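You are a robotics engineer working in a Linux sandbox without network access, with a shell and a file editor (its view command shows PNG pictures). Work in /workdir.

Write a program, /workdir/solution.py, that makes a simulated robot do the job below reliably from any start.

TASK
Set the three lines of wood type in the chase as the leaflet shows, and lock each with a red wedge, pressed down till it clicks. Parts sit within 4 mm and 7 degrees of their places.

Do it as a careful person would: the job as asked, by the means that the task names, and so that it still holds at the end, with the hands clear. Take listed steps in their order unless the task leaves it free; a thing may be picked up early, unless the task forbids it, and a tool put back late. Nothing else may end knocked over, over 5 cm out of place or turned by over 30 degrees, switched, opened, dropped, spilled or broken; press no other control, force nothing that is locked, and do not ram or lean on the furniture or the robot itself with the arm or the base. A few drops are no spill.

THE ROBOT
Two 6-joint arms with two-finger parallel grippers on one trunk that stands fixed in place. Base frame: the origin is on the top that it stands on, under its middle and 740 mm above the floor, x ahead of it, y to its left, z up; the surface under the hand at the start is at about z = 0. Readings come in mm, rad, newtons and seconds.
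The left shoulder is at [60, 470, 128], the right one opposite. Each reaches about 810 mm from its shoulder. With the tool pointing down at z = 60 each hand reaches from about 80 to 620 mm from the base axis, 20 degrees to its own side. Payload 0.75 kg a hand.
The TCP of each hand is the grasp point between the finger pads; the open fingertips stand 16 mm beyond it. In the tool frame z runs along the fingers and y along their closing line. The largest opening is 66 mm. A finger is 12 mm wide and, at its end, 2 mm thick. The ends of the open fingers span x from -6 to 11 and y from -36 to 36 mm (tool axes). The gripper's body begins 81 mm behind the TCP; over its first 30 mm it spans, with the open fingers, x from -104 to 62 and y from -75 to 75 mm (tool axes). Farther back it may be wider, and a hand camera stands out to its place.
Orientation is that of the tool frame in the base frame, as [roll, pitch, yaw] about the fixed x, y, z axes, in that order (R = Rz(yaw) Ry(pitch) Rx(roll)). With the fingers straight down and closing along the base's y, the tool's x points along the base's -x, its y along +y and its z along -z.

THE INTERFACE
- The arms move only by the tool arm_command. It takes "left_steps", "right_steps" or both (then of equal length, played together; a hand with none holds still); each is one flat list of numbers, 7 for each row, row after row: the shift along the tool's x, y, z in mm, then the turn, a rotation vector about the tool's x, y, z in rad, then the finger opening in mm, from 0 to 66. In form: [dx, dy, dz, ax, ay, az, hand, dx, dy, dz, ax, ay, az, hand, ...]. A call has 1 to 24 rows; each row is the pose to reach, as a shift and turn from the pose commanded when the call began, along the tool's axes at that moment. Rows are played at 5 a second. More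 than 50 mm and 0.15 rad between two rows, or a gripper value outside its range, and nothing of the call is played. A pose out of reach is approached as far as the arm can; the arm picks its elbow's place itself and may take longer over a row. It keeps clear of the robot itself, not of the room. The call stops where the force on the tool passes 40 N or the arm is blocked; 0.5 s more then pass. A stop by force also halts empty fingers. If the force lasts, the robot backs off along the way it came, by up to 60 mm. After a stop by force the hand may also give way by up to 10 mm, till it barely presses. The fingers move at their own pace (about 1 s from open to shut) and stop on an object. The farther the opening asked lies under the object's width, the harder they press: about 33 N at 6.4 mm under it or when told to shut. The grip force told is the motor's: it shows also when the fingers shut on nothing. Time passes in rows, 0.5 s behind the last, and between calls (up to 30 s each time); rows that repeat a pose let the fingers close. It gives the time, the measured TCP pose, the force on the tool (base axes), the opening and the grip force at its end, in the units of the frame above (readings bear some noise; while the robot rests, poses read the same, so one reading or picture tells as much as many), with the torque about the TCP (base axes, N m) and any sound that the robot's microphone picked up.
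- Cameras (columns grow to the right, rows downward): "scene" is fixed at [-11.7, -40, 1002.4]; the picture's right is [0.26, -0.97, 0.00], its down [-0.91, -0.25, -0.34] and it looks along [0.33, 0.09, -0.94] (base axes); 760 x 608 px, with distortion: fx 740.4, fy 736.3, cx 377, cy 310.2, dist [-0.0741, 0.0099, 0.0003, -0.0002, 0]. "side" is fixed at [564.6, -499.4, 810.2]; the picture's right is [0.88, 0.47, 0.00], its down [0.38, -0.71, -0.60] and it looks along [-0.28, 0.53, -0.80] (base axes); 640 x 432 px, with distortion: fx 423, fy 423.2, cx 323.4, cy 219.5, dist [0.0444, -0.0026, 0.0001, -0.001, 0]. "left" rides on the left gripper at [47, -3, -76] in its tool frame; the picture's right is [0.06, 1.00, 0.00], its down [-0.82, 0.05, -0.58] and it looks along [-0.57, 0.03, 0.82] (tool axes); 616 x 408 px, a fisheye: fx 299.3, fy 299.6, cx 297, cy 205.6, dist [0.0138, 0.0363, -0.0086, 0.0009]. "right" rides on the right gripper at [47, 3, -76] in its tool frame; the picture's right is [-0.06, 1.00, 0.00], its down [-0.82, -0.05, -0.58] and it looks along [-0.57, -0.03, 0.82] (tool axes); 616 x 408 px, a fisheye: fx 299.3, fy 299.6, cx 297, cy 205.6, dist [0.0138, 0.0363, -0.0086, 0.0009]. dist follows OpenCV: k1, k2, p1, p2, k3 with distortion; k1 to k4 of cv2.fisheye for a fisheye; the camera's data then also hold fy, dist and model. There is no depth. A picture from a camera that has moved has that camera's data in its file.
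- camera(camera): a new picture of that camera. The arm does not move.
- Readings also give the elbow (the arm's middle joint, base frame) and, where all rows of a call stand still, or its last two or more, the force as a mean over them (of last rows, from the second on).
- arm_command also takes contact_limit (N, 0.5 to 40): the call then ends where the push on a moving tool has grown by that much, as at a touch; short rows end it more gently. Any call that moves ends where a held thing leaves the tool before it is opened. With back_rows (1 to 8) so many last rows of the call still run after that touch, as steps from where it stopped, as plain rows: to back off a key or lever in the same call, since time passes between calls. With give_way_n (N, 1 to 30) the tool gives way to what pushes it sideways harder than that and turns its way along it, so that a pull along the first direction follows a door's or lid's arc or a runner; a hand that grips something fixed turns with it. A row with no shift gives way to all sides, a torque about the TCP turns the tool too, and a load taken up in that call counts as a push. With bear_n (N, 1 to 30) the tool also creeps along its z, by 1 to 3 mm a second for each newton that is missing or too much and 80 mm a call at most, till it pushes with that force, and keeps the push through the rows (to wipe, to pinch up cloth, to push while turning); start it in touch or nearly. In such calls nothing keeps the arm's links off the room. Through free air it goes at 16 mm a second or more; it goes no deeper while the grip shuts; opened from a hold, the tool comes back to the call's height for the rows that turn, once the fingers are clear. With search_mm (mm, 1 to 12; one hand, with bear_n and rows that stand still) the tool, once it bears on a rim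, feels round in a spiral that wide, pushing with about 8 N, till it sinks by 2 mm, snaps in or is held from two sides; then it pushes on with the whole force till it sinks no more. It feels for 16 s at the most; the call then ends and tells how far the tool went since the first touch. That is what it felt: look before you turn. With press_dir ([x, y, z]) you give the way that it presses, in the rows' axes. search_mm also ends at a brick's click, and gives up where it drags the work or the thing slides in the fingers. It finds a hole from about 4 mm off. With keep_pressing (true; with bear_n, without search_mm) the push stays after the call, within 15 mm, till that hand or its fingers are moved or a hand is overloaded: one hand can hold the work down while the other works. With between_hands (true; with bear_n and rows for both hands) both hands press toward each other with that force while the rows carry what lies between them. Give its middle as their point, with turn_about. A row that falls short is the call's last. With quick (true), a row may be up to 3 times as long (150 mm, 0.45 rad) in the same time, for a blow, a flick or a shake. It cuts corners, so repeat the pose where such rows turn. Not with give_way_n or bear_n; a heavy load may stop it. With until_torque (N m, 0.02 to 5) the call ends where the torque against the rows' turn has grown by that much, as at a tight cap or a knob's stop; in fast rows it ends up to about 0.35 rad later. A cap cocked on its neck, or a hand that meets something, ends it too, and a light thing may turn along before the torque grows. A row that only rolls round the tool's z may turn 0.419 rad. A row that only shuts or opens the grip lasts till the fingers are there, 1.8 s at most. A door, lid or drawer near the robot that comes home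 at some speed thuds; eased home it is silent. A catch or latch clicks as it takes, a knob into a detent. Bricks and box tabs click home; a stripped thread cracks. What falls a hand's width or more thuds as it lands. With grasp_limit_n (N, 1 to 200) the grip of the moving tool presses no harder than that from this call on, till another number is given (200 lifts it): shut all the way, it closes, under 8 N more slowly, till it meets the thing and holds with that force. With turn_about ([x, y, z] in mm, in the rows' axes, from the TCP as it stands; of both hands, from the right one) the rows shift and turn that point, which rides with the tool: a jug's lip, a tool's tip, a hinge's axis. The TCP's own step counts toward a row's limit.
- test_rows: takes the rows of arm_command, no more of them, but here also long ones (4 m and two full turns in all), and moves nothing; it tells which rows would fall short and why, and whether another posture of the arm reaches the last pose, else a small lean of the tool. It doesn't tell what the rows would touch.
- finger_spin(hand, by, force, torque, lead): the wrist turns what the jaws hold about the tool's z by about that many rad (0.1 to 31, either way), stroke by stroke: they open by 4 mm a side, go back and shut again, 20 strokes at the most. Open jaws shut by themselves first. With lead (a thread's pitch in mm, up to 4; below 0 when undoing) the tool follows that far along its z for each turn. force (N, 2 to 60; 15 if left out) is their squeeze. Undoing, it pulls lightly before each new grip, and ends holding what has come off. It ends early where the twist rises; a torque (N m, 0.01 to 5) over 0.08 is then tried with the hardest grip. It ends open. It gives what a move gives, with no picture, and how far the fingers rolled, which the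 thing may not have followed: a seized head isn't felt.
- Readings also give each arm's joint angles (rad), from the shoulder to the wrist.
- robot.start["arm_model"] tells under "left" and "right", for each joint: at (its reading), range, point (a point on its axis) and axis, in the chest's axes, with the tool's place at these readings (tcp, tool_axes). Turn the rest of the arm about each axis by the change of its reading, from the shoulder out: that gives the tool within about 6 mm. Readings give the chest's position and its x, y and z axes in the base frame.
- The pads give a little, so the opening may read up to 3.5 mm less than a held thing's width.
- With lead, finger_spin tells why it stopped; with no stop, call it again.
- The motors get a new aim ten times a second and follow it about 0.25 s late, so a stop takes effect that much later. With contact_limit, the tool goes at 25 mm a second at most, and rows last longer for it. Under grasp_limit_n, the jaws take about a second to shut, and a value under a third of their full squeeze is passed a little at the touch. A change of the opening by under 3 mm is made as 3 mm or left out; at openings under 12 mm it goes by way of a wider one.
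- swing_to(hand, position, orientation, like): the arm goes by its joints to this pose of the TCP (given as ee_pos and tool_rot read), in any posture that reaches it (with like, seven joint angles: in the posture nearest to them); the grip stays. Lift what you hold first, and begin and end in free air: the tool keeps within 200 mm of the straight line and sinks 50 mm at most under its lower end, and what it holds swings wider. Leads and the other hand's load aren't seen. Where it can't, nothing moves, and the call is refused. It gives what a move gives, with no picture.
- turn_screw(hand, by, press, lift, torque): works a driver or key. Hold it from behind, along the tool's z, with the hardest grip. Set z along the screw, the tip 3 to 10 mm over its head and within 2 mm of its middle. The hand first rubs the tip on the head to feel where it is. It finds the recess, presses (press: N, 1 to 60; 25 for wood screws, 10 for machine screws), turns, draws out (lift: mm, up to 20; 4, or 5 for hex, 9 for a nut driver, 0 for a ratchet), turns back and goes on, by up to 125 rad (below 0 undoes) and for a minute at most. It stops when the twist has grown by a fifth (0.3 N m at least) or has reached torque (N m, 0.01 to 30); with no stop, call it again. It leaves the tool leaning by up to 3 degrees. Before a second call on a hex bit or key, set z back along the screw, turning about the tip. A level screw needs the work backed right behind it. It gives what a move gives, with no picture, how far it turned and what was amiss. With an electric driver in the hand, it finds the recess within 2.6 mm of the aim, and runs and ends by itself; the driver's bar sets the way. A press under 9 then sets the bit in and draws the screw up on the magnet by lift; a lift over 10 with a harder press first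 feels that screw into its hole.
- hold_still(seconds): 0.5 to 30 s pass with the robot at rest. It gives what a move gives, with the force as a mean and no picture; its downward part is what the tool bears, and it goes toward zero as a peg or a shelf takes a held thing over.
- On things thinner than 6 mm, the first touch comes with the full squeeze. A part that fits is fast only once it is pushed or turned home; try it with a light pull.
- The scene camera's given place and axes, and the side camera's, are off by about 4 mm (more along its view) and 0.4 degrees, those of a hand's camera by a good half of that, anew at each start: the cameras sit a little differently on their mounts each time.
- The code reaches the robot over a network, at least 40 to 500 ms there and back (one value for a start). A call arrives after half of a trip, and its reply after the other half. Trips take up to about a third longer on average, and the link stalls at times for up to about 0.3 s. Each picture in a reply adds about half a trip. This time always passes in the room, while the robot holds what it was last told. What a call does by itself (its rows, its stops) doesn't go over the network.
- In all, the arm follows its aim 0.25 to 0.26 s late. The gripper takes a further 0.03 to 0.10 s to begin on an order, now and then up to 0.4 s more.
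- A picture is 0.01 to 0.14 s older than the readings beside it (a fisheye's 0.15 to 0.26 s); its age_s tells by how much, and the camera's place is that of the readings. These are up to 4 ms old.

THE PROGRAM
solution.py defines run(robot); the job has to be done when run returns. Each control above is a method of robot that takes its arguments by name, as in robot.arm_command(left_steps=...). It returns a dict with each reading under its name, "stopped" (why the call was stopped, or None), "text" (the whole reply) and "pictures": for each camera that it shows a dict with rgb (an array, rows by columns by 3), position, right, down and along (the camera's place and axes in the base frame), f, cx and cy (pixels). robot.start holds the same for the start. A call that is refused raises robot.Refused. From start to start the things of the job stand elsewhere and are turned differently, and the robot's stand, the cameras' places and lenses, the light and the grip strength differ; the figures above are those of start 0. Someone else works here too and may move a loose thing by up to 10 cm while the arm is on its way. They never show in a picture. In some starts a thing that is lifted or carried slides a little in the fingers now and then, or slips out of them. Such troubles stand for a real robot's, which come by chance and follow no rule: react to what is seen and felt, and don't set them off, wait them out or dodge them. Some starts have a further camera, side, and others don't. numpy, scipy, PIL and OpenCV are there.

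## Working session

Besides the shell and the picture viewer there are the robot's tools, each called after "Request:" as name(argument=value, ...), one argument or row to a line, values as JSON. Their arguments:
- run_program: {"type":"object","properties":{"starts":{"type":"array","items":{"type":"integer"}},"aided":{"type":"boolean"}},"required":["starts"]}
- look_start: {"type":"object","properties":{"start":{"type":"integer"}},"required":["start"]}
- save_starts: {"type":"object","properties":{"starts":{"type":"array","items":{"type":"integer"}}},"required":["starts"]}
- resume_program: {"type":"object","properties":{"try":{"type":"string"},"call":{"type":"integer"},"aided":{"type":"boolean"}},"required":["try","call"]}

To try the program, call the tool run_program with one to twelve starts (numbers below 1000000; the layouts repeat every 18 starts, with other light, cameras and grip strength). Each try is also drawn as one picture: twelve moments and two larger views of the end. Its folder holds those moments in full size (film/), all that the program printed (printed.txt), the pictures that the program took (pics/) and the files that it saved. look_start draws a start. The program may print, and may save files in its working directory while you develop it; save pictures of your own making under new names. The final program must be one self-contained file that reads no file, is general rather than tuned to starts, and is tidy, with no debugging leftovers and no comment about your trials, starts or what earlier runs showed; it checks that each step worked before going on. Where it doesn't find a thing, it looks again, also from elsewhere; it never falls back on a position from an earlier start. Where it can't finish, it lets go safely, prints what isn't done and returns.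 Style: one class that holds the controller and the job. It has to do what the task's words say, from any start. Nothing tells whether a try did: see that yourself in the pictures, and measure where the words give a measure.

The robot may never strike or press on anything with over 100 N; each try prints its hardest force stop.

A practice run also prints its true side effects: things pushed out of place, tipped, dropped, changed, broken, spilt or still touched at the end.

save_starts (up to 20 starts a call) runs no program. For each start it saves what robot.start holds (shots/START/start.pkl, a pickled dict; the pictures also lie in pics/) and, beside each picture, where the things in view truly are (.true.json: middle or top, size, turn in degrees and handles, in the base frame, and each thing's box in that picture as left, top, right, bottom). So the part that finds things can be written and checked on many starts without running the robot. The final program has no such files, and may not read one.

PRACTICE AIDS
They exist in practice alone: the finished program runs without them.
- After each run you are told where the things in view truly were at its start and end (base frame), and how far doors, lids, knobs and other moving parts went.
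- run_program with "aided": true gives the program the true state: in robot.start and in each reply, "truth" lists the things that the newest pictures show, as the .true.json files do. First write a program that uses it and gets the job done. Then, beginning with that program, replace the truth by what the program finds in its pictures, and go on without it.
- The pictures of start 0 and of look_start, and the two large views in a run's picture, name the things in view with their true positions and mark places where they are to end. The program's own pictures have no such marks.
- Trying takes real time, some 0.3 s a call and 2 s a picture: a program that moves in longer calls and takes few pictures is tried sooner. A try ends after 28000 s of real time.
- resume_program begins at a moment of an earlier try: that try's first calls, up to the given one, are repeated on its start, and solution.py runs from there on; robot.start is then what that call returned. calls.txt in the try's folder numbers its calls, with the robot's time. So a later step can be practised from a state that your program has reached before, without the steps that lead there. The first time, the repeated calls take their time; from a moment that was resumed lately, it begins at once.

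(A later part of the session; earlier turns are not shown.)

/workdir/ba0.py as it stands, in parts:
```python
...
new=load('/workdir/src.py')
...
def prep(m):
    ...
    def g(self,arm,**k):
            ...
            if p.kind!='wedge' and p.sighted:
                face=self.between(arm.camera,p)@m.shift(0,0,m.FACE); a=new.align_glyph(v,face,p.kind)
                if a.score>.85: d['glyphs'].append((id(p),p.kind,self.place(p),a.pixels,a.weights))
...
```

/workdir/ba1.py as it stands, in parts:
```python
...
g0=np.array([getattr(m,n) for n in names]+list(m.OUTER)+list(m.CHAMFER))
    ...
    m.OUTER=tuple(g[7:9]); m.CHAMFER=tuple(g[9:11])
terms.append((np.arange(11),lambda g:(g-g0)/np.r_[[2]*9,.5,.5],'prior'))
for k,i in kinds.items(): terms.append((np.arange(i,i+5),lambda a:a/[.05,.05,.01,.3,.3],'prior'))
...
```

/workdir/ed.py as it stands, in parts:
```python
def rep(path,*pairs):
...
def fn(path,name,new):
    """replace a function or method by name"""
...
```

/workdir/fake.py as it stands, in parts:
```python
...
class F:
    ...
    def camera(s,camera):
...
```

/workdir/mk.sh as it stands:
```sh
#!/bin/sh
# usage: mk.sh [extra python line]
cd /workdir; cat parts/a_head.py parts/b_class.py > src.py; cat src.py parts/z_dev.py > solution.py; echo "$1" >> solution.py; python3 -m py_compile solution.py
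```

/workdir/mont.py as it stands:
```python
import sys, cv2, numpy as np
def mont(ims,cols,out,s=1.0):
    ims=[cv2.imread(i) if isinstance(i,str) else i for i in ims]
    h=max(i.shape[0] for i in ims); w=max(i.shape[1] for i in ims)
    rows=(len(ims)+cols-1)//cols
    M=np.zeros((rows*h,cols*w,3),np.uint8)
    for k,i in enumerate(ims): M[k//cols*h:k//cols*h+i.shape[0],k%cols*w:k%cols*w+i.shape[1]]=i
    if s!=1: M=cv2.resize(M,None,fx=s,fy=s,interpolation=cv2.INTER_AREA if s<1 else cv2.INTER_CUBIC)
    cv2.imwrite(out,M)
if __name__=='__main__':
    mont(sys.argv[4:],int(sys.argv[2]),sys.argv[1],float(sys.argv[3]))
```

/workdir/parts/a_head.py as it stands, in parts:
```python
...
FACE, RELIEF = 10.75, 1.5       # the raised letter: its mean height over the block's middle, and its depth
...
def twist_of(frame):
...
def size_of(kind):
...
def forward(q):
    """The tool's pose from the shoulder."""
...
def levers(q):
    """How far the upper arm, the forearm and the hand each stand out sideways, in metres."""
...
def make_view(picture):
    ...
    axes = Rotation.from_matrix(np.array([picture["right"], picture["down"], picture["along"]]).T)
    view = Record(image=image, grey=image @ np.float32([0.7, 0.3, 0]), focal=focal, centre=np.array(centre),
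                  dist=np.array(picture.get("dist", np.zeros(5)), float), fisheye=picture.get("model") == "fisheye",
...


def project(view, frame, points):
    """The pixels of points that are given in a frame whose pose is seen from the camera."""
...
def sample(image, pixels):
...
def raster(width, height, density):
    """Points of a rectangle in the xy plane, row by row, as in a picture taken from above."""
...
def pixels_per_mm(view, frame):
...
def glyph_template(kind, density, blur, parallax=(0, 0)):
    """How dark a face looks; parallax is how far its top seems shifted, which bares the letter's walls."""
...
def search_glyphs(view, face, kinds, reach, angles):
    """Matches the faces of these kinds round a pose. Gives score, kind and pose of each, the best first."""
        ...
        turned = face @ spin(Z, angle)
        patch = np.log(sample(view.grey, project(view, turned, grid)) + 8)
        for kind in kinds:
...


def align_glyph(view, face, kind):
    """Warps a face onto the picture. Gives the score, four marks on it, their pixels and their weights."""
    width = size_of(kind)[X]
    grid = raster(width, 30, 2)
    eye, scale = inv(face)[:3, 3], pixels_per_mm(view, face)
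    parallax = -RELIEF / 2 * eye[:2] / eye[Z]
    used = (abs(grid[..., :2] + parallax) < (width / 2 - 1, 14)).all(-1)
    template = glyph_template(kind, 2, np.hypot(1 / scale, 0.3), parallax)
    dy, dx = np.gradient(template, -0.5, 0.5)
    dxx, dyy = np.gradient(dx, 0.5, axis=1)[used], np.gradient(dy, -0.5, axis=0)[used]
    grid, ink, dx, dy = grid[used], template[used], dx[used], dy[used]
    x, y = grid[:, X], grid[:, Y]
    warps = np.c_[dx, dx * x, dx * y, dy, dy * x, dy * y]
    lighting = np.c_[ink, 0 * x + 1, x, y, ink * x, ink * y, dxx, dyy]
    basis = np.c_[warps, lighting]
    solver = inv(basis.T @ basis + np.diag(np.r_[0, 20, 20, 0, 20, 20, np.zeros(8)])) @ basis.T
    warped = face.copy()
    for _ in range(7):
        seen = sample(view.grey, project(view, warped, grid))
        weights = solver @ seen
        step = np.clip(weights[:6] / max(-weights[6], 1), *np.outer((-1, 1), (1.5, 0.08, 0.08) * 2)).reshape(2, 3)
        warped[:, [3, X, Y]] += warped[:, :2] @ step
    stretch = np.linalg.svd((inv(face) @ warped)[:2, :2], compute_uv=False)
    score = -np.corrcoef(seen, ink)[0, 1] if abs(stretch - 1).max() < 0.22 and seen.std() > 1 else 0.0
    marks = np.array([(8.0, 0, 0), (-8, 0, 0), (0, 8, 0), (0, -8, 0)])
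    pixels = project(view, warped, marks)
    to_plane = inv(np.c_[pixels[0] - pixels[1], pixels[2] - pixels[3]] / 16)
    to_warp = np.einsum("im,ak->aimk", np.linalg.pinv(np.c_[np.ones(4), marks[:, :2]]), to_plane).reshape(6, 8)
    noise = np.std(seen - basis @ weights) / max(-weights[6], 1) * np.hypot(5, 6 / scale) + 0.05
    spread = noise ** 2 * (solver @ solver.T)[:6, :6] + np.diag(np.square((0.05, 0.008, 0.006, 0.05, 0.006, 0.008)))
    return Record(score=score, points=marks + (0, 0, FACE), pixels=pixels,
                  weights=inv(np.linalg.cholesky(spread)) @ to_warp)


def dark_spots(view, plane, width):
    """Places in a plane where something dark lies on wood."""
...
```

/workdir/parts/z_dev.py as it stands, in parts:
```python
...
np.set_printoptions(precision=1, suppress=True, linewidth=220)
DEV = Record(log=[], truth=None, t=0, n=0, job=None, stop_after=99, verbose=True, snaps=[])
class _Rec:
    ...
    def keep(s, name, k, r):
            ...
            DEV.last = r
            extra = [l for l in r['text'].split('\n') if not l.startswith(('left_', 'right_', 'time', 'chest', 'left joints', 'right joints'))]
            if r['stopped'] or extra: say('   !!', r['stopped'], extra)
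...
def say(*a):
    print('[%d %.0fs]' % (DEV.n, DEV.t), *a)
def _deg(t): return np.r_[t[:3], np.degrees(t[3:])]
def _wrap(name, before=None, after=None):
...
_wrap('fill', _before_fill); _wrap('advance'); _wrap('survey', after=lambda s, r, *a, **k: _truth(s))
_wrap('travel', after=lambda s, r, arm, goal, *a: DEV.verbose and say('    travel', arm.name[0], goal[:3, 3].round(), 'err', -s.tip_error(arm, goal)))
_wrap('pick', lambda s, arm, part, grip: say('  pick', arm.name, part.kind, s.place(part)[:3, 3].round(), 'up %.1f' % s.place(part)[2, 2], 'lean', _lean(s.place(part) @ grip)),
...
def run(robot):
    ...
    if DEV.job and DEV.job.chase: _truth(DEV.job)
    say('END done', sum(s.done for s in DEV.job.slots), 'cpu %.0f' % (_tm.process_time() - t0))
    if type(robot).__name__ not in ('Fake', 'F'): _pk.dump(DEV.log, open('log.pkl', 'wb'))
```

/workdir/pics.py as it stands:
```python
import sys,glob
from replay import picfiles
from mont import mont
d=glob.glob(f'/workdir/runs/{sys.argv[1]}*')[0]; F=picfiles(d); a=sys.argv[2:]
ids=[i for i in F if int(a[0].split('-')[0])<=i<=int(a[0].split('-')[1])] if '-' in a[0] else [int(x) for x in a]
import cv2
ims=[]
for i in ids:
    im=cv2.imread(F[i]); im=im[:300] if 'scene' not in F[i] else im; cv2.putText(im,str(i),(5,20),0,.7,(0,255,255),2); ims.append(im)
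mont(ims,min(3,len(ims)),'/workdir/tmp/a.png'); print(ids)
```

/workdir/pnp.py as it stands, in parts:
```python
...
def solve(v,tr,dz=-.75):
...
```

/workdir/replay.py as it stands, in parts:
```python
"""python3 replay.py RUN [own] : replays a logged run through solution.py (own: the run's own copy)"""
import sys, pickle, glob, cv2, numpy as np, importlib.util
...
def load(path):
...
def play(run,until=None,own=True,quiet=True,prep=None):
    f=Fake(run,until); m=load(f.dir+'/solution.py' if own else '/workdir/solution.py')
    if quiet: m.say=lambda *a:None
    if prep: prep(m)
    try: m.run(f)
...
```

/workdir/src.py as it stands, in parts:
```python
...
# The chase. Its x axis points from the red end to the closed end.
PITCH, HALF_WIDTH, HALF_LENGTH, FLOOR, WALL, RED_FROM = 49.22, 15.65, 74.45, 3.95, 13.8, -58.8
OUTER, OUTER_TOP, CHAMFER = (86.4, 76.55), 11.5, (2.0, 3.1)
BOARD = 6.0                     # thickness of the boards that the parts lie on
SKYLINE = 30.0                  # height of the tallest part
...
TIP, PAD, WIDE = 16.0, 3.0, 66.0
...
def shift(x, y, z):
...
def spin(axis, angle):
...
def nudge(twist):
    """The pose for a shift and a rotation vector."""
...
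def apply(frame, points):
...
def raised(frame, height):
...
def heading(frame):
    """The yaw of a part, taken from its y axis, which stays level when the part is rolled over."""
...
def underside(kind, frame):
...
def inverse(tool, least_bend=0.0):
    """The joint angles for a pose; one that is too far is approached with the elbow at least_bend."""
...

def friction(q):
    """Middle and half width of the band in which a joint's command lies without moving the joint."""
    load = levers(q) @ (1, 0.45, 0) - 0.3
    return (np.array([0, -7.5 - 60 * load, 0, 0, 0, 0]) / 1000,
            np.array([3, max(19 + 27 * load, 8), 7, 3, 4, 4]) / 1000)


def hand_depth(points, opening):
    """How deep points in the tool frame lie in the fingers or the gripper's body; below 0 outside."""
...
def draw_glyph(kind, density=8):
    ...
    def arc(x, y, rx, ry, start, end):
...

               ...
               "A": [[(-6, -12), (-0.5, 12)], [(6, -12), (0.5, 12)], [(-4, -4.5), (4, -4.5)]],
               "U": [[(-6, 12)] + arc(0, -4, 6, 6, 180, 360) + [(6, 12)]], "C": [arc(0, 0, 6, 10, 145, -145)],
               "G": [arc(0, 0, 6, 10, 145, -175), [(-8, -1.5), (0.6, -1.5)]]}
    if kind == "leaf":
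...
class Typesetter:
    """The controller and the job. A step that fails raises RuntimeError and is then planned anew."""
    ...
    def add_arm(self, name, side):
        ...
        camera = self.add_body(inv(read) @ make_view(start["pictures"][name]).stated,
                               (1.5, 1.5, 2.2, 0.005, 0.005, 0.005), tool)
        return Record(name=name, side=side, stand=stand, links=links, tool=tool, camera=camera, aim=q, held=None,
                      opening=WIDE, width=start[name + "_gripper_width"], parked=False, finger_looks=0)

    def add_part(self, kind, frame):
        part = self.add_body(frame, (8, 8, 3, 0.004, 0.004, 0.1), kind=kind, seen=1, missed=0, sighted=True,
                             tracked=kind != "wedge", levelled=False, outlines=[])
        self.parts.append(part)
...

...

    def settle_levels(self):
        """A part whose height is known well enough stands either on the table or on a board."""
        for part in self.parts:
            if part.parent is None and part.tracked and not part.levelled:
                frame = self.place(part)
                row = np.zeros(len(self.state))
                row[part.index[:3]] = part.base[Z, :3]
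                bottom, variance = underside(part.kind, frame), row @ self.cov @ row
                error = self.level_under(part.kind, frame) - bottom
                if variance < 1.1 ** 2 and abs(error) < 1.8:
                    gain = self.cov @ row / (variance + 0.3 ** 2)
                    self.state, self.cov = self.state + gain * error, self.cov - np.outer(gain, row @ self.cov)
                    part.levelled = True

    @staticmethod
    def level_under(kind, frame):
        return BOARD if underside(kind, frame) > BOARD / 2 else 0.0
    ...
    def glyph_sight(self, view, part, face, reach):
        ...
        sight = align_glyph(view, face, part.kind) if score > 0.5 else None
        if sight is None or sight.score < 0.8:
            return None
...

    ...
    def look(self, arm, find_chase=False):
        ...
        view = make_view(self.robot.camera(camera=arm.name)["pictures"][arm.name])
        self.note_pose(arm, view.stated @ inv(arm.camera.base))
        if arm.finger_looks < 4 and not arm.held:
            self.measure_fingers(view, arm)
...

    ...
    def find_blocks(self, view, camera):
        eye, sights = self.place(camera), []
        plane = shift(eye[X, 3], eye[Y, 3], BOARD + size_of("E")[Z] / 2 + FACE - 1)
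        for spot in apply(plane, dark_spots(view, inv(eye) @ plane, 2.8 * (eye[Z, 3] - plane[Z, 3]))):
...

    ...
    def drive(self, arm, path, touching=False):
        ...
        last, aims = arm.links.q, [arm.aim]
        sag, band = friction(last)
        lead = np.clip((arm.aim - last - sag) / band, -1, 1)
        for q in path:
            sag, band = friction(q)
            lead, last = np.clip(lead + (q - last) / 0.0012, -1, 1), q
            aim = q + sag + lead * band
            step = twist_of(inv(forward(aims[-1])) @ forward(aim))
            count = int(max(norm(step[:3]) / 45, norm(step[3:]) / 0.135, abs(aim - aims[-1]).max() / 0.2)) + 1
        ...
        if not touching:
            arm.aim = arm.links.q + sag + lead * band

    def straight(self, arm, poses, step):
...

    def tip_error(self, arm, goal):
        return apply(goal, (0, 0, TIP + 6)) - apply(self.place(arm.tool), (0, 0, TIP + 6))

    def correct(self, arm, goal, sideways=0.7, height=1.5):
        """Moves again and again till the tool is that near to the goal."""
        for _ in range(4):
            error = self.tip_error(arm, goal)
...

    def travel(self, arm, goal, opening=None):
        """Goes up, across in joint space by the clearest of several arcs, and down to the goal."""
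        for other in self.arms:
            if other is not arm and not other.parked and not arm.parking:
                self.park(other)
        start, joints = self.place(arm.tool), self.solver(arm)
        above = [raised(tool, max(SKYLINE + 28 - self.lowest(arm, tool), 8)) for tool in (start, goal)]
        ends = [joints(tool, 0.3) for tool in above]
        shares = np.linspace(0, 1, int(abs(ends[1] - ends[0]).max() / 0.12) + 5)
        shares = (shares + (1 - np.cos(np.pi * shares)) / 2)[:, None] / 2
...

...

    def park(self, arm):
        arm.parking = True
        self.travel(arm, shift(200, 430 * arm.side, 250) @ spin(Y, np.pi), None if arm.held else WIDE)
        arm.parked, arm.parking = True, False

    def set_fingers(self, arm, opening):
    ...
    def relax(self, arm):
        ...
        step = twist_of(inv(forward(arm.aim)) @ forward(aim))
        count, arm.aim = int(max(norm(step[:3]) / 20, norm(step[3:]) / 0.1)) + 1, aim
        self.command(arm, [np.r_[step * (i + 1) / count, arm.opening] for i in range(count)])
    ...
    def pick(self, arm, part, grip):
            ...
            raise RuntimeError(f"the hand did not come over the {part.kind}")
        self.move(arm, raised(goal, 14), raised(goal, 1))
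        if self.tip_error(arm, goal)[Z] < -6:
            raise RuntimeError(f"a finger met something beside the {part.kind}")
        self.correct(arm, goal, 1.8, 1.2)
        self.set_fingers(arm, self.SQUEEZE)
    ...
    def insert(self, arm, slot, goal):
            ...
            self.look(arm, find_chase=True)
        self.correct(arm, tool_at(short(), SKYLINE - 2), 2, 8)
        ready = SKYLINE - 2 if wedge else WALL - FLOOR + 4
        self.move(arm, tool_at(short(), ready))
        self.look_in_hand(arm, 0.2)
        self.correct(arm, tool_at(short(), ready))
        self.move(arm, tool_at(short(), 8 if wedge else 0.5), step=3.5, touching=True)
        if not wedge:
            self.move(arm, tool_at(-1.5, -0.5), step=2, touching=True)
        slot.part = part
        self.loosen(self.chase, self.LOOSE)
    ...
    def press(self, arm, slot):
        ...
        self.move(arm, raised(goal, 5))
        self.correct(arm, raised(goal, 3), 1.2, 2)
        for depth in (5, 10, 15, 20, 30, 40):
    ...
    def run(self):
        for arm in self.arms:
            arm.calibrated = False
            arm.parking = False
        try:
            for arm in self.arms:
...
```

```bash
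cd /workdir && cat > fr2.py <<'EOF'
import pickle,sys,numpy as np,glob,cv2
from replay import load
m=load('src.py'); np.set_printoptions(precision=1,suppress=True,linewidth=220)
def series(run,n):
    L=pickle.load(open(glob.glob(f'runs/{run}*')[0]+'/log.pkl','rb')); s=L[0][2]
    sh=m.shift(*np.add(s["chest position"], s["arm_model"][n]["point"][1])); back=m.inv(sh)
    cmd=m.Typesetter.read_pose(s,n); out=[]; q0=m.inverse(back@cmd); c0=q0
    for i,(name,kw,r) in enumerate(L):
        if name=='arm_command' and n+'_steps' in kw:
            rows=np.array(kw[n+'_steps']).reshape(-1,7); path=np.array([c0]+[m.inverse(back@cmd@m.nudge(w[:6])) for w in rows]); cmd=cmd@m.nudge(rows[-1,:6]); c0=path[-1]
            q=m.inverse(back@m.Typesetter.read_pose(r,n))
            out.append(dict(i=i,path=path,q0=q0,q=q,F=r[n+'_ft_force'],stopped=r['stopped'],w=r[n+'_gripper_width'],j=r[n+'_joint angles'])); q0=q
    return out
if __name__=='__main__':
    for d in series(sys.argv[1],sys.argv[2]):
        if int(sys.argv[3])<=d['i']<=int(sys.argv[4]):
            print(d['i'],len(d['path'])-1,'q',d['q'][[1,2,4]].round(2).tolist(),'dcmd',np.clip((d['path'][-1]-d['path'][0])*1e3,-999,999).round().astype(int),'dq',np.clip((d['q']-d['q0'])*1e3,-999,999).round().astype(int),'e',((d['path'][-1]-d['q'])*1e3).round().astype(int))
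EOF
python3 fr2.py 007_start2 left 70 112;python3 fr2.py 007_start2 right 180 200
```

```text
70 13 q [0.01, 1.87, 1.25] dcmd [  66  473 -252   -4 -240 -999] dq [  54  467 -237   -5 -241 -999] e [ -1  14 -12   5   2 -16]
71 12 q [0.36, 1.75, 1.02] dcmd [  38  341 -103   -3 -229 -759] dq [  37  347 -122   -5 -227 -767] e [ 1  8  7  7  0 -7]
73 5 q [0.41, 1.78, 0.95] dcmd [ -7  46  35   8 -75  -3] dq [ -4  46  34   8 -69  -1] e [ -3   8   9   7  -5 -10]
74 2 q [0.41, 1.78, 0.95] dcmd [0 0 0 0 0 0] dq [-2  1  0  0 -1 -4] e [-1  7  8  7 -4 -6]
75 22 q [0.41, 1.57, 1.16] dcmd [-270    9 -232   -1  214  999] dq [-267    1 -214    3  206  999] e [ -4  14 -10   3   3   2]
76 22 q [0.54, 1.45, 1.14] dcmd [-268  122  -95   -3  -25  999] dq [-269  129 -117    4  -13  999] e [-3  8 12 -4 -9  5]
78 3 q [0.54, 1.47, 1.1] dcmd [  6   3  23 -18 -41   2] dq [  0   5  23 -12 -44   5] e [ 3  6 11 -9 -5  3]
79 3 q [0.56, 1.5, 1.06] dcmd [  4  19  19  -5 -37  -9] dq [  5  16  21  -9 -41  -3] e [ 1  8  9 -5 -2 -4]
81 2 q [0.56, 1.5, 1.05] dcmd [ -7  -3  -2   1 -14   9] dq [ -2   0   3   0 -14   1] e [-4  5  4 -5 -2  4]
82 2 q [0.55, 1.5, 1.05] dcmd [ -1 -40  15  -3   1   1] dq [-1 -7  4 -1  2  4] e [ -5 -29  15  -7  -3   1]
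83 2 q [0.56, 1.51, 1.05] dcmd [  1  40   2  -1  -3 -10] dq [ -2   3   6  -1  -2 -10] e [-1  9 10 -6 -5  1]
84 2 q [0.56, 1.51, 1.05] dcmd [  7   0 -19   2  -1  16] dq [ 4  2 -4  1  1 11] e [ 2  8 -4 -6 -6  6]
85 5 q [0.58, 1.51, 1.01] dcmd [ -5  20  29  -3 -39  -9] dq [  0  21  10   1 -33  -1] e [ -2   7  15 -10 -13  -2]
86 4 q [0.57, 1.53, 1.0] dcmd [  8 -48  22  -1 -11  13] dq [  4 -12  20  -3 -10   6] e [  2 -29  18  -8 -14   4]
87 1 q [0.56, 1.54, 1.0] dcmd [ -1   5 -10   2   8   0] dq [ 0 -1  2 -1 -2  1] e [  1 -22   5  -6  -3   3]
88 2 q [0.56, 1.54, 1.0] dcmd [0 0 0 0 0 0] dq [ 0  0 -1  1  3 -1] e [  1 -22   6  -7  -6   4]
89 5 q [0.52, 1.51, 1.07] dcmd [  2 -46 -43   3  78  -6] dq [  3 -44 -28  -3  66   5] e [  0 -24  -9   0   6  -6]
91 16 q [0.38, 1.66, 1.09] dcmd [  12 -139  167    8    3 -999] dq [   9 -140  148   13   15 -999] e [  3 -24  11  -5  -6  -4]
92 15 q [0.32, 1.81, 1.01] dcmd [   8  -23  148    2  -75 -999] dq [  13  -57  153    0  -75 -999] e [-2 11  6 -3 -5 -5]
94 6 q [0.38, 1.84, 0.91] dcmd [  -9   54   41    0 -102   -6] dq [  -7   57   34    0 -100   -7] e [-4  8 13 -3 -7 -4]
95 2 q [0.38, 1.85, 0.9] dcmd [  9 -21   8  -4  -5  10] dq [ 8  0 11 -2 -9  9] e [ -2 -13  11  -5  -3  -3]
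96 2 q [0.38, 1.86, 0.9] dcmd [0 0 0 0 0 0] dq [-1 -1  2  2 -3 -2] e [ -2 -12   9  -7  -1  -1]
97 17 q [0.41, 1.56, 1.16] dcmd [ -30   57 -310    9  264  999] dq [ -27   32 -292    8  265  999] e [-5 13 -9 -5 -1  5]
98 17 q [0.6, 1.36, 1.18] dcmd [ -28  184 -190    3   11  999] dq [ -29  183 -202    1   12  999] e [-3 14  3 -4 -2  2]
100 3 q [0.61, 1.37, 1.14] dcmd [ 15   9  17 -30 -42  18] dq [  9  15  10 -28 -33  20] e [  3   8  10  -6 -11   0]
101 3 q [0.62, 1.4, 1.09] dcmd [  0  14  25   9 -48  -5] dq [  0  14  26   8 -53  -7] e [ 2  8  9 -5 -6  2]
103 2 q [0.61, 1.41, 1.08] dcmd [  4 -44  11 -21 -11  22] dq [  3 -10  10 -18  -8  22] e [  4 -27  10  -9  -9   2]
104 2 q [0.62, 1.41, 1.07] dcmd [  1  41   0   8  -3 -12] dq [ 4  5  4 -1 -7 -1] e [ 1  9  5  1 -4 -9]
105 2 q [0.62, 1.4, 1.09] dcmd [ -8 -30 -18   4  12  -3] dq [ -3   2 -13  10  15 -11] e [ -4 -23   1  -5  -8  -1]
106 2 q [0.61, 1.42, 1.06] dcmd [  3 -13  23 -12 -20  17] dq [  0 -11  19 -11 -27  13] e [  0 -25   5  -6  -1   3]
107 6 q [0.64, 1.42, 1.04] dcmd [  3  65   7  10 -21 -11] dq [  2  27   5   9 -20  -7] e [ 1 13  7 -4 -2 -1]
108 4 q [0.63, 1.44, 1.04] dcmd [  6 -50  25  -6 -13  13] dq [  2 -12  18   0  -6   3] e [  5 -25  14 -10  -8   9]
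109 1 q [0.63, 1.44, 1.03] dcmd [ -2   6 -11   6   9  -7] dq [ 0 -1  1  0 -1  0] e [  3 -18   2  -5   2   1]
110 2 q [0.63, 1.44, 1.03] dcmd [0 0 0 0 0 0] dq [0 0 0 0 0 0] e [  3 -18   2  -5   1   1]
111 5 q [0.59, 1.4, 1.12] dcmd [  1 -46 -46   5  81  -9] dq [  1 -37 -39   8  81  -9] e [  3 -27  -6  -8   1   1]
180 17 q [0.56, 1.45, 1.29] dcmd [ 469  999 -451  -92 -470 -663] dq [ 496  999 -465 -101 -463 -637] e [ 1 12 11 -4 -7  2]
182 5 q [0.59, 1.51, 1.21] dcmd [-15  36  37  10 -73  -6] dq [-11  31  51  12 -82  -8] e [-2 17 -3 -6  2  5]
183 2 q [0.6, 1.49, 1.22] dcmd [  8   6 -26  -8  14   2] dq [  2   7 -14  -3   8   1] e [  4  16 -15 -11   9   5]
184 2 q [0.6, 1.48, 1.22] dcmd [0 0 0 0 0 0] dq [ 3  3 -8 -2  8  4] e [ 2 13 -7 -9  1  1]
185 19 q [0.8, 0.93, 1.42] dcmd [ 208  204 -558   98  192  999] dq [ 204  203 -558   91  196  999] e [ 5 13 -7 -1 -3  9]
186 18 q [1.06, 0.55, 1.39] dcmd [ 187  252 -359   85  -39  999] dq [ 190  260 -376   80  -35  999] e [ 2  6 10  4 -8  0]
188 4 q [1.08, 0.58, 1.34] dcmd [ -8  15  33   6 -47  11] dq [ -2  16  29   1 -46  13] e [-5  5 14  9 -9 -3]
190 2 q [1.07, 0.6, 1.33] dcmd [  0 -45   7   4  -2 -11] dq [ -2  -7  23   5 -14 -15] e [ -3 -33  -3   8   4   1]
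191 2 q [1.08, 0.57, 1.35] dcmd [  8  48 -30  -4  19  16] dq [  1  11 -36  -2  28  15] e [ 4  4  4  6 -4  2]
192 2 q [1.08, 0.58, 1.34] dcmd [  1 -50  36   3 -25 -15] dq [  2  -1  17   1 -15  -3] e [  3 -45  22   7 -15  -9]
193 2 q [1.07, 0.6, 1.33] dcmd [-5 -6  5  0 -3 -4] dq [  0 -14  17   1 -13 -12] e [ -2 -38   9   6  -5  -1]
194 5 q [1.09, 0.61, 1.3] dcmd [ -3  60  16   1 -28  12] dq [ -2  16   6   0 -21  14] e [ -3   6  18   7 -12  -4]
195 5 q [1.11, 0.56, 1.33] dcmd [ 10  25 -59  -4  27  -1] dq [  3  25 -46  -6  28  -1] e [  4   6   5   9 -13  -4]
196 1 q [1.11, 0.56, 1.33] dcmd [-3 -7  0 -2  9  4] dq [ 0  0  2  0 -1 -2] e [ 1 -1  3  7 -3  2]
197 2 q [1.11, 0.56, 1.33] dcmd [0 0 0 0 0 0] dq [ 0  0  1  0 -1  0] e [ 1 -1  2  7 -2  2]
198 5 q [1.1, 0.52, 1.39] dcmd [ -1 -48 -64  -5  73  11] dq [  1 -15 -49   0  63  13] e [ -1 -34 -13   2   8   0]
200 14 q [0.25, 1.2, 1.63] dcmd [-451 -830  702  -53  236 -999] dq [-448 -848  682  -45  241 -999] e [ -3 -16   7  -7   3  -8]
```

```bash
cd /workdir && cat > fr3.py <<'EOF'
from fr2 import *
from scipy.optimize import least_squares
np.set_printoptions(precision=2,suppress=True,linewidth=220)
S=[series(r,n) for r in ('007_start2','007_start3') for n in ('left','right')]
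def fric(q,p):
    lv=m.levers(q); load=lv@(1,.45,0)-.3
    return np.array([0,p[0]+p[1]*load,p[8]+p[9]*(lv[1]-.28),0,p[10]*lv[2],0])/1e3,np.array([p[4],max(p[2]+p[3]*load,8),p[5],p[6],p[7],p[11]])/1e3
def jac(q):
    T=m.forward(q)@m.shift(0,0,22); return np.array([np.r_[((m.forward(q+1e-5*e)@m.shift(0,0,22))[:3,3]-T[:3,3]),m.twist_of(m.inv(T)@m.forward(q+1e-5*e))[3:]*200]*1e5 for e in np.eye(6)]).T
for s in S:
    for d in s: d['J']=jac(d['q']); d['free']=m.forward(d['q'])[2,3]+128>44
def resid(p):
    R=[]
    for k,s in enumerate(S):
        off=p[12+6*k:18+6*k]; r=[]
        for d in s[2:]:
            q=d['q0'].copy(); J=d['J']; c0=d['path'][0]-np.linalg.solve(J,np.r_[off[:3],off[3:]])
            sh=c0-d['path'][0]; sag,band=fric(d['q'],p); sag0,band0=fric(d['q0'],p)
            n=len(d['path'])
            for i,c in enumerate(d['path']):
                if n>8: sag,band=fric(c,p)
                q=np.clip(q,c+sh-sag-band,c+sh-sag+band)
            r.append(J@(d['q']-q))
        R.append(np.array(r))
    return R
ok=[np.array([d['free'] for d in s[2:]]) for s in S]
p=np.r_[-7.5,-60,19,27,3,7,3,4,0,0,0,4,np.zeros(24)]
f=least_squares(lambda p:np.concatenate([r[o].ravel() for r,o in zip(resid(p),ok)]),p,loss='soft_l1',max_nfev=12,diff_step=None,x_scale='jac'); print(f.x[:12],'\n',f.x[12:].reshape(4,6))
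for r,o,s in zip(resid(f.x),ok,S):
    both=o[1:]&o[:-1]; short=np.array([len(d['path'])<8 for d in s[2:]]); b2=both&short[1:]
    print(o.sum(),'rms',r[o].std(0),'short',r[o&short].std(0),'ac',np.array([np.corrcoef(r[1:][b2,j],r[:-1][b2,j])[0,1] for j in range(6)]))
EOF
export OMP_NUM_THREADS=1; time python3 fr3.py
```

```text
[ -4.53 -47.05  18.99  40.35   2.58   7.12   1.85   2.8   -4.4  -42.65  -4.72   3.11] 
 [[-1.34  0.54  0.68  0.33 -0.45 -0.41]
 [-0.63 -0.19  0.46  0.15 -0.6  -0.14]
 [-0.69  0.39 -0.92 -0.63 -0.12  0.17]
 [-1.27 -0.21  0.79  0.18 -0.15  0.09]]
58 rms [0.69 0.71 1.32 0.9  0.89 0.56] short [0.56 0.51 0.8  0.39 0.57 0.46] ac [ 0.26  0.27 -0.29  0.53 -0.18 -0.34]
47 rms [0.7  0.75 1.69 1.23 0.94 0.58] short [0.46 0.55 0.63 0.91 0.91 0.51] ac [ 0.23  0.5   0.24  0.74  0.87 -0.07]
43 rms [0.59 0.86 2.17 1.33 1.19 0.52] short [0.54 0.52 0.66 0.5  0.42 0.41] ac [-0.03 -0.95 -0.57 -0.35 -0.33  0.89]
108 rms [0.6  0.74 1.76 1.06 0.89 0.49] short [0.55 0.67 0.9  0.57 0.61 0.38] ac [-0.04  0.46  0.29 -0.02  0.32 -0.04]
real	0m24.349s
user	0m24.122s
sys	0m0.061s
```

```bash
cd /workdir && python3 - <<'EOF'
from ed import *
rep(A,'view = Record(image=image, grey=image @ np.float32([0.7, 0.3, 0]), focal=focal, centre=np.array(centre),',
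'''red, green, blue = np.moveaxis(image, -1, 0)
    view = Record(image=image, grey=0.7 * red + 0.3 * green, wood=np.log(red + 10) + 2 * (red - blue) / (red + blue + 20),
                  focal=focal, centre=np.array(centre),''',
'patch = np.log(sample(view.grey, project(view, turned, grid)) + 8)','patch = sample(view.wood, project(view, turned, grid))')
fn(A,'align_glyph','''
def align_glyph(view, face, kind):
    """Warps a face onto the picture. Gives the score, four marks on it, their pixels and their weights."""
    width = size_of(kind)[X]
    grid = raster(width, 30, 2)
    eye, scale = inv(face)[:3, 3], pixels_per_mm(view, face)
    parallax = -RELIEF / 2 * eye[:2] / eye[Z]
    used = (abs(grid[..., :2] + parallax) < (width / 2 - 1, 14)).all(-1)
    template = glyph_template(kind, 2, np.hypot(1 / scale, 0.3), parallax)
    dy, dx = np.gradient(template, -0.5, 0.5)
    dxx, dyy = np.gradient(dx, 0.5, axis=1)[used], np.gradient(dy, -0.5, axis=0)[used]
    grid, ink, dx, dy = grid[used], template[used], dx[used], dy[used]
    x, y = grid[:, X], grid[:, Y]
    shading = np.c_[0 * x + 1, x, y, x * x, x * y, y * y]
    basis = np.c_[dx, dx * x, dx * y, dy, dy * x, dy * y, ink, ink * x, ink * y, dxx, dyy, np.hypot(dx, dy), shading]
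    solver = inv(basis.T @ basis + np.diag(np.r_[0, 100, 100, 0, 100, 100, np.zeros(12)])) @ basis.T
    warped = face.copy()
    for _ in range(6):
        seen = sample(view.wood, project(view, warped, grid))
        weights = solver @ seen
        contrast = max(-weights[6], 0.05)
        step = np.clip(weights[:6] / contrast, *np.outer((-1, 1), (1.5, 0.08, 0.08) * 2)).reshape(2, 3)
        warped[:, [3, X, Y]] += warped[:, :2] @ step
    stretch = np.linalg.svd((inv(face) @ warped)[:2, :2], compute_uv=False)
    evened = np.c_[seen, ink] - shading @ np.linalg.lstsq(shading, np.c_[seen, ink], rcond=None)[0]
    score = -np.corrcoef(evened.T)[0, 1] if abs(stretch - 1).max() < 0.22 and contrast > 0.2 else 0.0
    marks = np.array([(8.0, 0, 0), (-8, 0, 0), (0, 8, 0), (0, -8, 0)])
    pixels = project(view, warped, marks)
    to_plane = inv(np.c_[pixels[0] - pixels[1], pixels[2] - pixels[3]] / 16)
    to_warp = np.einsum("im,ak->aimk", np.linalg.pinv(np.c_[np.ones(4), marks[:, :2]]), to_plane).reshape(6, 8)
    noise = np.std(seen - basis @ weights) / contrast * np.hypot(5, 6 / scale) + 0.05
    spread = noise ** 2 * (solver @ solver.T)[:6, :6] + np.diag(np.square((0.15, 0.04, 0.01, 0.15, 0.01, 0.04)))
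    return Record(score=score, points=marks + (0, 0, FACE), pixels=pixels,
                  weights=inv(np.linalg.cholesky(spread)) @ to_warp)
''')
EOF
./mk.sh; cat > t9.py <<'EOF'
import numpy as np,cv2,sys
from t8 import *
S=[d for d in samples() if d['seen']>1]
def feat(v,k):
    r,g,b=np.moveaxis(v.image,-1,0)
    return np.log(r+10)+k*(r-b)/(r+b+20) if k>=0 else (0.7*r+.3*g)/60
for k in sys.argv[1:]:
    R=[]; A={}
    for d in S[::2]:
        v=d['view']; v.wood=feat(v,float(k)).astype(np.float32)
        ms=m.search_glyphs(v,d['face'],m.GLYPHS,8,np.arange(36)*np.pi/18)
        sc={k:(m.align_glyph(v,f,k).score,s,f) for s,k,f in ms[:4]}
        if d['kind'] not in sc: print('  lost',d['run'],d['n'],d['kind'],[(k,round(s,2)) for s,k,f in ms[:3]]); continue
        t=sc.pop(d['kind']); r=max(sc,key=lambda k:sc[k][0])
        a=m.align_glyph(v,d['face'],d['kind']); e=(m.project(v,d['face']@m.shift(0,0,-m.FACE),a.points)-a.pixels)/m.pixels_per_mm(v,d['face'])
        R.append((t[0],t[1],t[0]-sc[r][0],np.sqrt((e**2).mean())))
        if t[0]<.85 or t[0]-sc[r][0]<0.04: print('  ',d['run'],d['n'],d['kind'],d['held'],'%.2f %.2f'%t[:2],r,'%.2f'%sc[r][0])
    print(k,len(R)); print(np.percentile(R,[0,2,10,50,90],axis=0).round(3))
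EOF
export OMP_NUM_THREADS=1 OPENBLAS_NUM_THREADS=1; (python3 t9.py 0 1 > tmp/o1 & python3 t9.py -1 2 > tmp/o2; wait); cat tmp/o1 tmp/o2
```

```text
   007_start2 123 A True 0.84 0.76 P 0.45
   007_start2 126 A True 0.83 0.75 P 0.41
  lost 007_start2 142 R [('P', 0.65), ('A', 0.64), ('F', 0.64)]
   007_start2 145 E False 0.84 0.77 F 0.73
   007_start3 259 A False 0.82 0.95 L 0.57
   007_start3 259 leaf False 0.84 0.95 G 0.61
   007_start3 291 leaf False 0.84 0.93 U 0.77
0 157
[[0.818 0.697 0.055 0.029]
 [0.843 0.735 0.096 0.036]
 [0.896 0.838 0.128 0.067]
 [0.95  0.947 0.177 0.151]
 [0.968 0.974 0.493 0.472]]
   007_start3 259 A False 0.80 0.95 L 0.71
   007_start3 259 leaf False 0.82 0.95 G 0.61
   007_start3 291 leaf False 0.83 0.93 U 0.76
1 158
[[0.801 0.724 0.053 0.026]
 [0.853 0.796 0.091 0.042]
 [0.926 0.873 0.123 0.065]
 [0.956 0.959 0.18  0.166]
 [0.975 0.977 0.636 0.483]]
   007_start2 123 A True 0.81 0.72 P 0.39
   007_start2 126 A True 0.81 0.72 P 0.35
   007_start2 142 R True 0.76 0.61 P 0.47
   007_start2 155 R False 0.84 0.78 P 0.67
   007_start3 102 E True 0.82 0.69 F 0.00
   007_start3 154 leaf False 0.00 0.89 P 0.38
-1 158
[[ 0.     0.606 -0.376  0.035]
 [ 0.814  0.714  0.105  0.038]
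 [ 0.897  0.828  0.131  0.059]
 [ 0.95   0.93   0.183  0.147]
 [ 0.976  0.964  0.547  0.448]]
   007_start3 231 leaf False 0.84 0.93 U 0.77
   007_start3 259 A False 0.78 0.94 L 0.74
   007_start3 259 leaf False 0.78 0.94 P 0.51
   007_start3 291 leaf False 0.82 0.93 U 0.78
2 158
[[0.777 0.759 0.036 0.024]
 [0.847 0.846 0.07  0.038]
 [0.917 0.901 0.126 0.084]
 [0.954 0.96  0.18  0.193]
 [0.977 0.978 0.654 0.499]]
```

```bash
cd /workdir && python3 - <<'EOF'
from ed import *
rep(A,'grey=0.7 * red + 0.3 * green, wood=np.log(red + 10) + 2 * (red - blue) / (red + blue + 20),','wood=np.log(red + 10) + (red - blue) / (red + blue + 20),')
rep('ba0.py','a=new.align_glyph(v,face,p.kind)','r_,_,b_=np.moveaxis(v.image,-1,0); v.wood=np.log(r_+10)+(r_-b_)/(r_+b_+20); a=new.align_glyph(v,face,p.kind)')
rep('ba1.py',"lambda g:(g-g0)/np.r_[[2]*9,.5,.5]","lambda g:(g-np.r_[g0[:3],5.2,14,g0[5:]])/np.r_[2,2,2,.15,.15,2,2,2,2,.5,.5]")
EOF
./mk.sh; export OMP_NUM_THREADS=1 OPENBLAS_NUM_THREADS=1; (python3 ba0.py 007_start2 & python3 ba0.py 007_start3; wait); python3 ba1.py; python3 pics.py 007_start2 8 10 13 15 41 43
```

```text
007_start2 32
007_start3 32
{'prior': (56, np.float64(0.074)), 'truth': (37, np.float64(0.222)), 'edge': (25, np.float64(0.3256)), 'glyph': (101, np.float64(0.2812))}
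glyph rms [0.29 0.39 0.56 0.23 0.89 0.33]
PITCH 49.22 49.3 0.05
HALF_WIDTH 15.65 15.74 0.02
HALF_LENGTH 74.45 75.1 0.08
FLOOR 3.95 4.99 0.12
WALL 13.8 14.06 0.14
RED_FROM -58.8 -59.11 0.06
OUTER_TOP 11.5 12.02 0.14
OX 86.4 87.02 0.09
OY 76.55 77.01 0.08
C0 2.0 1.62 0.15
C1 3.1 1.95 0.17
T [ 0.55 -0.17 -0.09  0.04 -0.14] [1.33 1.28 0.23 0.19 0.19]
E [-1.15 -0.46  0.08  0.01 -0.  ] [0.9  0.87 0.19 0.16 0.16]
A [ 2.47  0.43  0.32 -0.16 -0.1 ] [1.39 1.28 0.23 0.18 0.18]
R [-3.52 -2.12 -0.21  0.26  0.14] [1.16 1.14 0.24 0.17 0.17]
G [ 6.32  1.96  1.11  0.03 -0.03] [1.71 1.58 0.36 0.2  0.2 ]
L [ 1.01 -0.81  0.29 -0.13 -0.06] [1.96 1.9  0.31 0.21 0.2 ]
U [-0.1   0.32 -0.18  0.07  0.2 ] [1.72 1.75 0.29 0.21 0.23]
C [ 7.54  1.45 -0.14 -0.04  0.04] [2.17 1.98 0.38 0.22 0.22]
F [-2.17 -0.96 -0.    0.   -0.  ] [1.66 1.6  0.56 0.3  0.3 ]
P [-4.64 -6.22  0.   -0.   -0.01] [1.45 1.37 0.56 0.3  0.3 ]
leaf [-0.86  1.87 -0.04  0.3  -0.18] [2.06 2.23 0.36 0.22 0.23]
flower [ 3.67  1.61 -0.02  0.04 -0.1 ] [1.53 1.65 0.26 0.21 0.21]
[8, 10, 13, 15, 41, 43]
```

View /workdir/tmp/a.png

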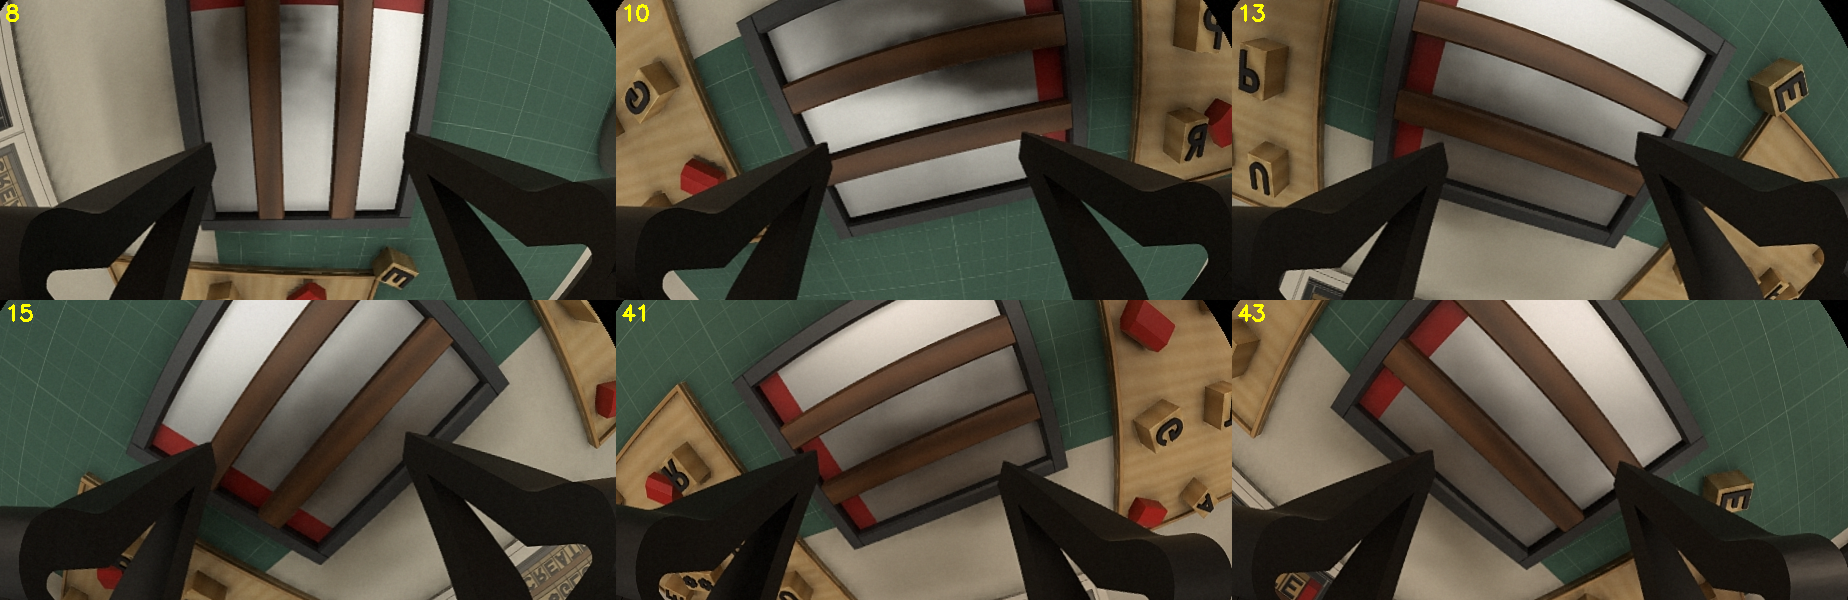

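```bash
cd /workdir
python3 - <<'EOF'
from ed import *
rep(A,'''49.22, 15.65, 74.45, 3.95, 13.8, -58.8''','49.3, 15.74, 75.08, 5.0, 14.0, -59.1',
'(86.4, 76.55), 11.5, (2.0, 3.1)','(87.0, 77.0), 12.0, (1.6, 2.0)',
'"C": [arc(0, 0, 6, 10, 145, -145)]','"C": [arc(0, 0, 6.3, 10, 145, -145)]','"G": [arc(0, 0, 6, 10, 145, -175), [(-8, -1.5)','"G": [arc(0, 0, 6.3, 10, 145, -175), [(-8.2, -1.5)')
fn(A,'friction','''
def friction(q):
    """Middle and half width of the band in which a joint's command lies without moving the joint."""
    upper, fore, hand = levers(q)
    load = upper + 0.45 * fore - 0.3
    return (np.array([0, -4.5 - 47 * load, 7.5 - 42.6 * fore, 0, -4.7 * hand, 0]) / 1000,
            np.array([2.6, max(19 + 40 * load, 8), 7.1, 1.9, 2.8, 3.1]) / 1000)
''')
rep(B,'        self.note_pose(arm, view.stated @ inv(arm.camera.base))\n','',
'            arm.aim = arm.links.q + sag + lead * band\n','            arm.aim = arm.aim + 0.25 * (arm.links.q + sag + lead * band - arm.aim)\n',
'camera=camera, aim=q, held=None,\n                      opening=WIDE, width=start[name + "_gripper_width"], parked=False, finger_looks=0)',
'camera=camera,\n                      aim=q + friction(q)[0], lead=np.zeros(6), opening=WIDE, width=start[name + "_gripper_width"],\n                      held=None, parked=False, calibrated=False, finger_looks=0)',
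'(1.5, 1.5, 2.2, 0.005, 0.005, 0.005)','(2, 2, 2.5, 0.005, 0.005, 0.005)',
'seen=1, missed=0, sighted=True,\n                             tracked','seen=1, missed=0, sighted=True,\n                             expected=True, tracked',
'sight.score < 0.8:','sight.score < 0.76:',
'''        for arm in self.arms:
            arm.calibrated = False
            arm.parking = False
''','',
'''        for other in self.arms:
            if other is not arm and not other.parked and not arm.parking:
                self.park(other)
        start, joints''','        start, joints',
'''    def travel(self, arm, goal, opening=None):
''','''    def travel(self, arm, goal, opening=None):
        """Takes an arm to a goal, once the other one is out of its way."""
        for other in self.arms:
            if other is not arm and not other.parked:
                self.park(other)
        self.swing(arm, goal, opening)

    def swing(self, arm, goal, opening):
''',
'''        sag, band = friction(last)
        lead = np.clip((arm.aim - last - sag) / band, -1, 1)
        for q in path:
            sag, band = friction(q)
            lead, last = np.clip(lead + (q - last) / 0.0012, -1, 1), q
            aim = q + sag + lead * band
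''','''        for q in path:
            sag, band = friction(q)
            arm.lead, last = np.clip(arm.lead + (q - last) / 0.0015, -1, 1), q
            aim = q + sag + arm.lead * band
''','arm.links.q + sag + lead * band - arm.aim','arm.links.q + sag + arm.lead * band - arm.aim',
'''        self.move(arm, raised(goal, 14), raised(goal, 1))
''','''        self.move(arm, raised(goal, 14), goal)
''','self.correct(arm, goal, 1.8, 1.2)','self.correct(arm, goal, (2.5, 2.5, 1.8))',
'''        self.correct(arm, tool_at(short(), SKYLINE - 2), 2, 8)
        ready = SKYLINE - 2 if wedge else WALL - FLOOR + 4
        self.move(arm, tool_at(short(), ready))
        self.look_in_hand(arm, 0.2)
        self.correct(arm, tool_at(short(), ready))
        self.move(arm, tool_at(short(), 8 if wedge else 0.5), step=3.5, touching=True)
        if not wedge:
            self.move(arm, tool_at(-1.5, -0.5), step=2, touching=True)
''','''        ready = SKYLINE - 4 if wedge else WALL - FLOOR + 3
        self.move(arm, tool_at(short(), SKYLINE - 1), tool_at(short(), ready + 4))
        self.look_in_hand(arm, 0.2)
        self.move(arm, tool_at(short(), ready))
        self.correct(arm, tool_at(short(), ready), (1.8, 1.2, 3))
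        self.move(arm, tool_at(short(), 8 if wedge else 1.5), step=3.5, touching=True)
        if not wedge:
            self.move(arm, tool_at(-2, 0.5), step=2, touching=True)
''','self.correct(arm, raised(goal, 3), 1.2, 2)','self.correct(arm, raised(goal, 3), (1.5, 2, 2.5))',
'''        count, arm.aim = int(''','''        arm.lead = (aim - q - sag) / band
        count, arm.aim = int(''')
fn(B,'park','''
    def park(self, arm):
        self.swing(arm, shift(200, 430 * arm.side, 250) @ spin(Y, np.pi), None if arm.held else WIDE)
        arm.parked = True
''')
fn(B,'tip_error','''
    def tip_error(self, arm, goal):
        """The way from the fingertips to where they are at the goal: across and along their closing line, and up."""
        way = apply(goal, (0, 0, TIP + 6)) - apply(self.place(arm.tool), (0, 0, TIP + 6))
        return apply(spin(Z, -heading(goal)), way)
''')
fn(B,'correct','''
    def correct(self, arm, goal, tolerance):
        """Moves again till the tool is that near to the goal."""
        for _ in range(3):
            if (abs(self.tip_error(arm, goal)) > tolerance).any():
                self.move(arm, goal)
''')
fn(B,'settle_levels','''
    def settle_levels(self):
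        """A part whose height is known well enough stands on a board, like most, or else on the table."""
        blocks = [part for part in self.parts if part.parent is None and part.tracked]
        for part in blocks:
            frame = self.place(part)
            row = np.zeros(len(self.state))
            row[part.index[:3]] = part.base[Z, :3]
            level, variance = self.level_under(part.kind, frame), row @ self.cov @ row
            error = level - underside(part.kind, frame)
            witnesses = sum(other.levelled and norm(self.place(other)[:3, 3] - frame[:3, 3]) < 250 for other in blocks)
            if not part.levelled and variance < 1.5 ** 2 and abs(error) < 2 and (level > 0 or witnesses > 2):
                gain = self.cov @ row / (variance + 0.3 ** 2)
                self.state, self.cov = self.state + gain * error, self.cov - np.outer(gain, row @ self.cov)
                part.levelled = True
''')
rep(B,'BOARD + size_of("E")[Z] / 2 + FACE - 1)','BOARD + size_of("E")[Z] / 2 + FACE - 0.5)')
rep(D,"_wrap('travel', after","_wrap('swing', after","if not l.startswith(('left_', 'right_', 'time', 'chest', 'left joints', 'right joints'))]","if not l.startswith(('left_', 'right_', 'time', 'chest', 'left joints', 'right joints'))]")
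s=open(D).read()
s=s.replace("    say('END done'","    print('\\n'.join(DEV.tail[-8:]) if 0 else '', '.' * 1900)\n    say('END done'") if 0 else s
open(D,'w').write(s)
EOF
./mk.sh; grep -n "view.stated\|\.stated" src.py; timeout 300 python3 fake.py 2>&1 | tail -5 | cut -c1-200
```

```text
542:            name: self.add_body(make_view(picture).stated, (4, 4, 6, 0.008, 0.008, 0.008))
579:        camera = self.add_body(inv(read) @ make_view(start["pictures"][name]).stated,
Not done: the E of line 3.
Not done: the wedge of line 1.
Not done: the wedge of line 2.
Not done: the wedge of line 3.
[22 0s] END done 0 cpu 1
```

```bash
cd /workdir && python3 - <<'EOF'
from ed import *
rep(D,"    print('[%d %.0fs]' % (DEV.n, DEV.t), *a)\n","    DEV.lines.append(' '.join(['[%d %.0fs]' % (DEV.n, DEV.t)] + [str(x) for x in a]))\n    if DEV.echo: print(DEV.lines[-1])\n",
"verbose=True, snaps=[])","verbose=True, lines=[], echo=False)",
"    if type(robot).__name__ not in ('Fake', 'F'): _pk.dump(DEV.log, open('log.pkl', 'wb'))",
"    print(DEV.lines[-1], 'troubles', sum(' XX ' in l for l in DEV.lines))\n    if type(robot).__name__ not in ('Fake', 'F'): _pk.dump(DEV.log, open('log.pkl', 'wb')); open('dev.txt', 'w').write('\\n'.join(DEV.lines) + '\\n')")
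rep('replay.py',"    if quiet: m.say=lambda *a:None\n","    m.DEV.echo=not quiet\n    if quiet and not hasattr(m.DEV,'lines'): m.say=lambda *a:None\n")
EOF
./mk.sh
```

```text
(no output)
```

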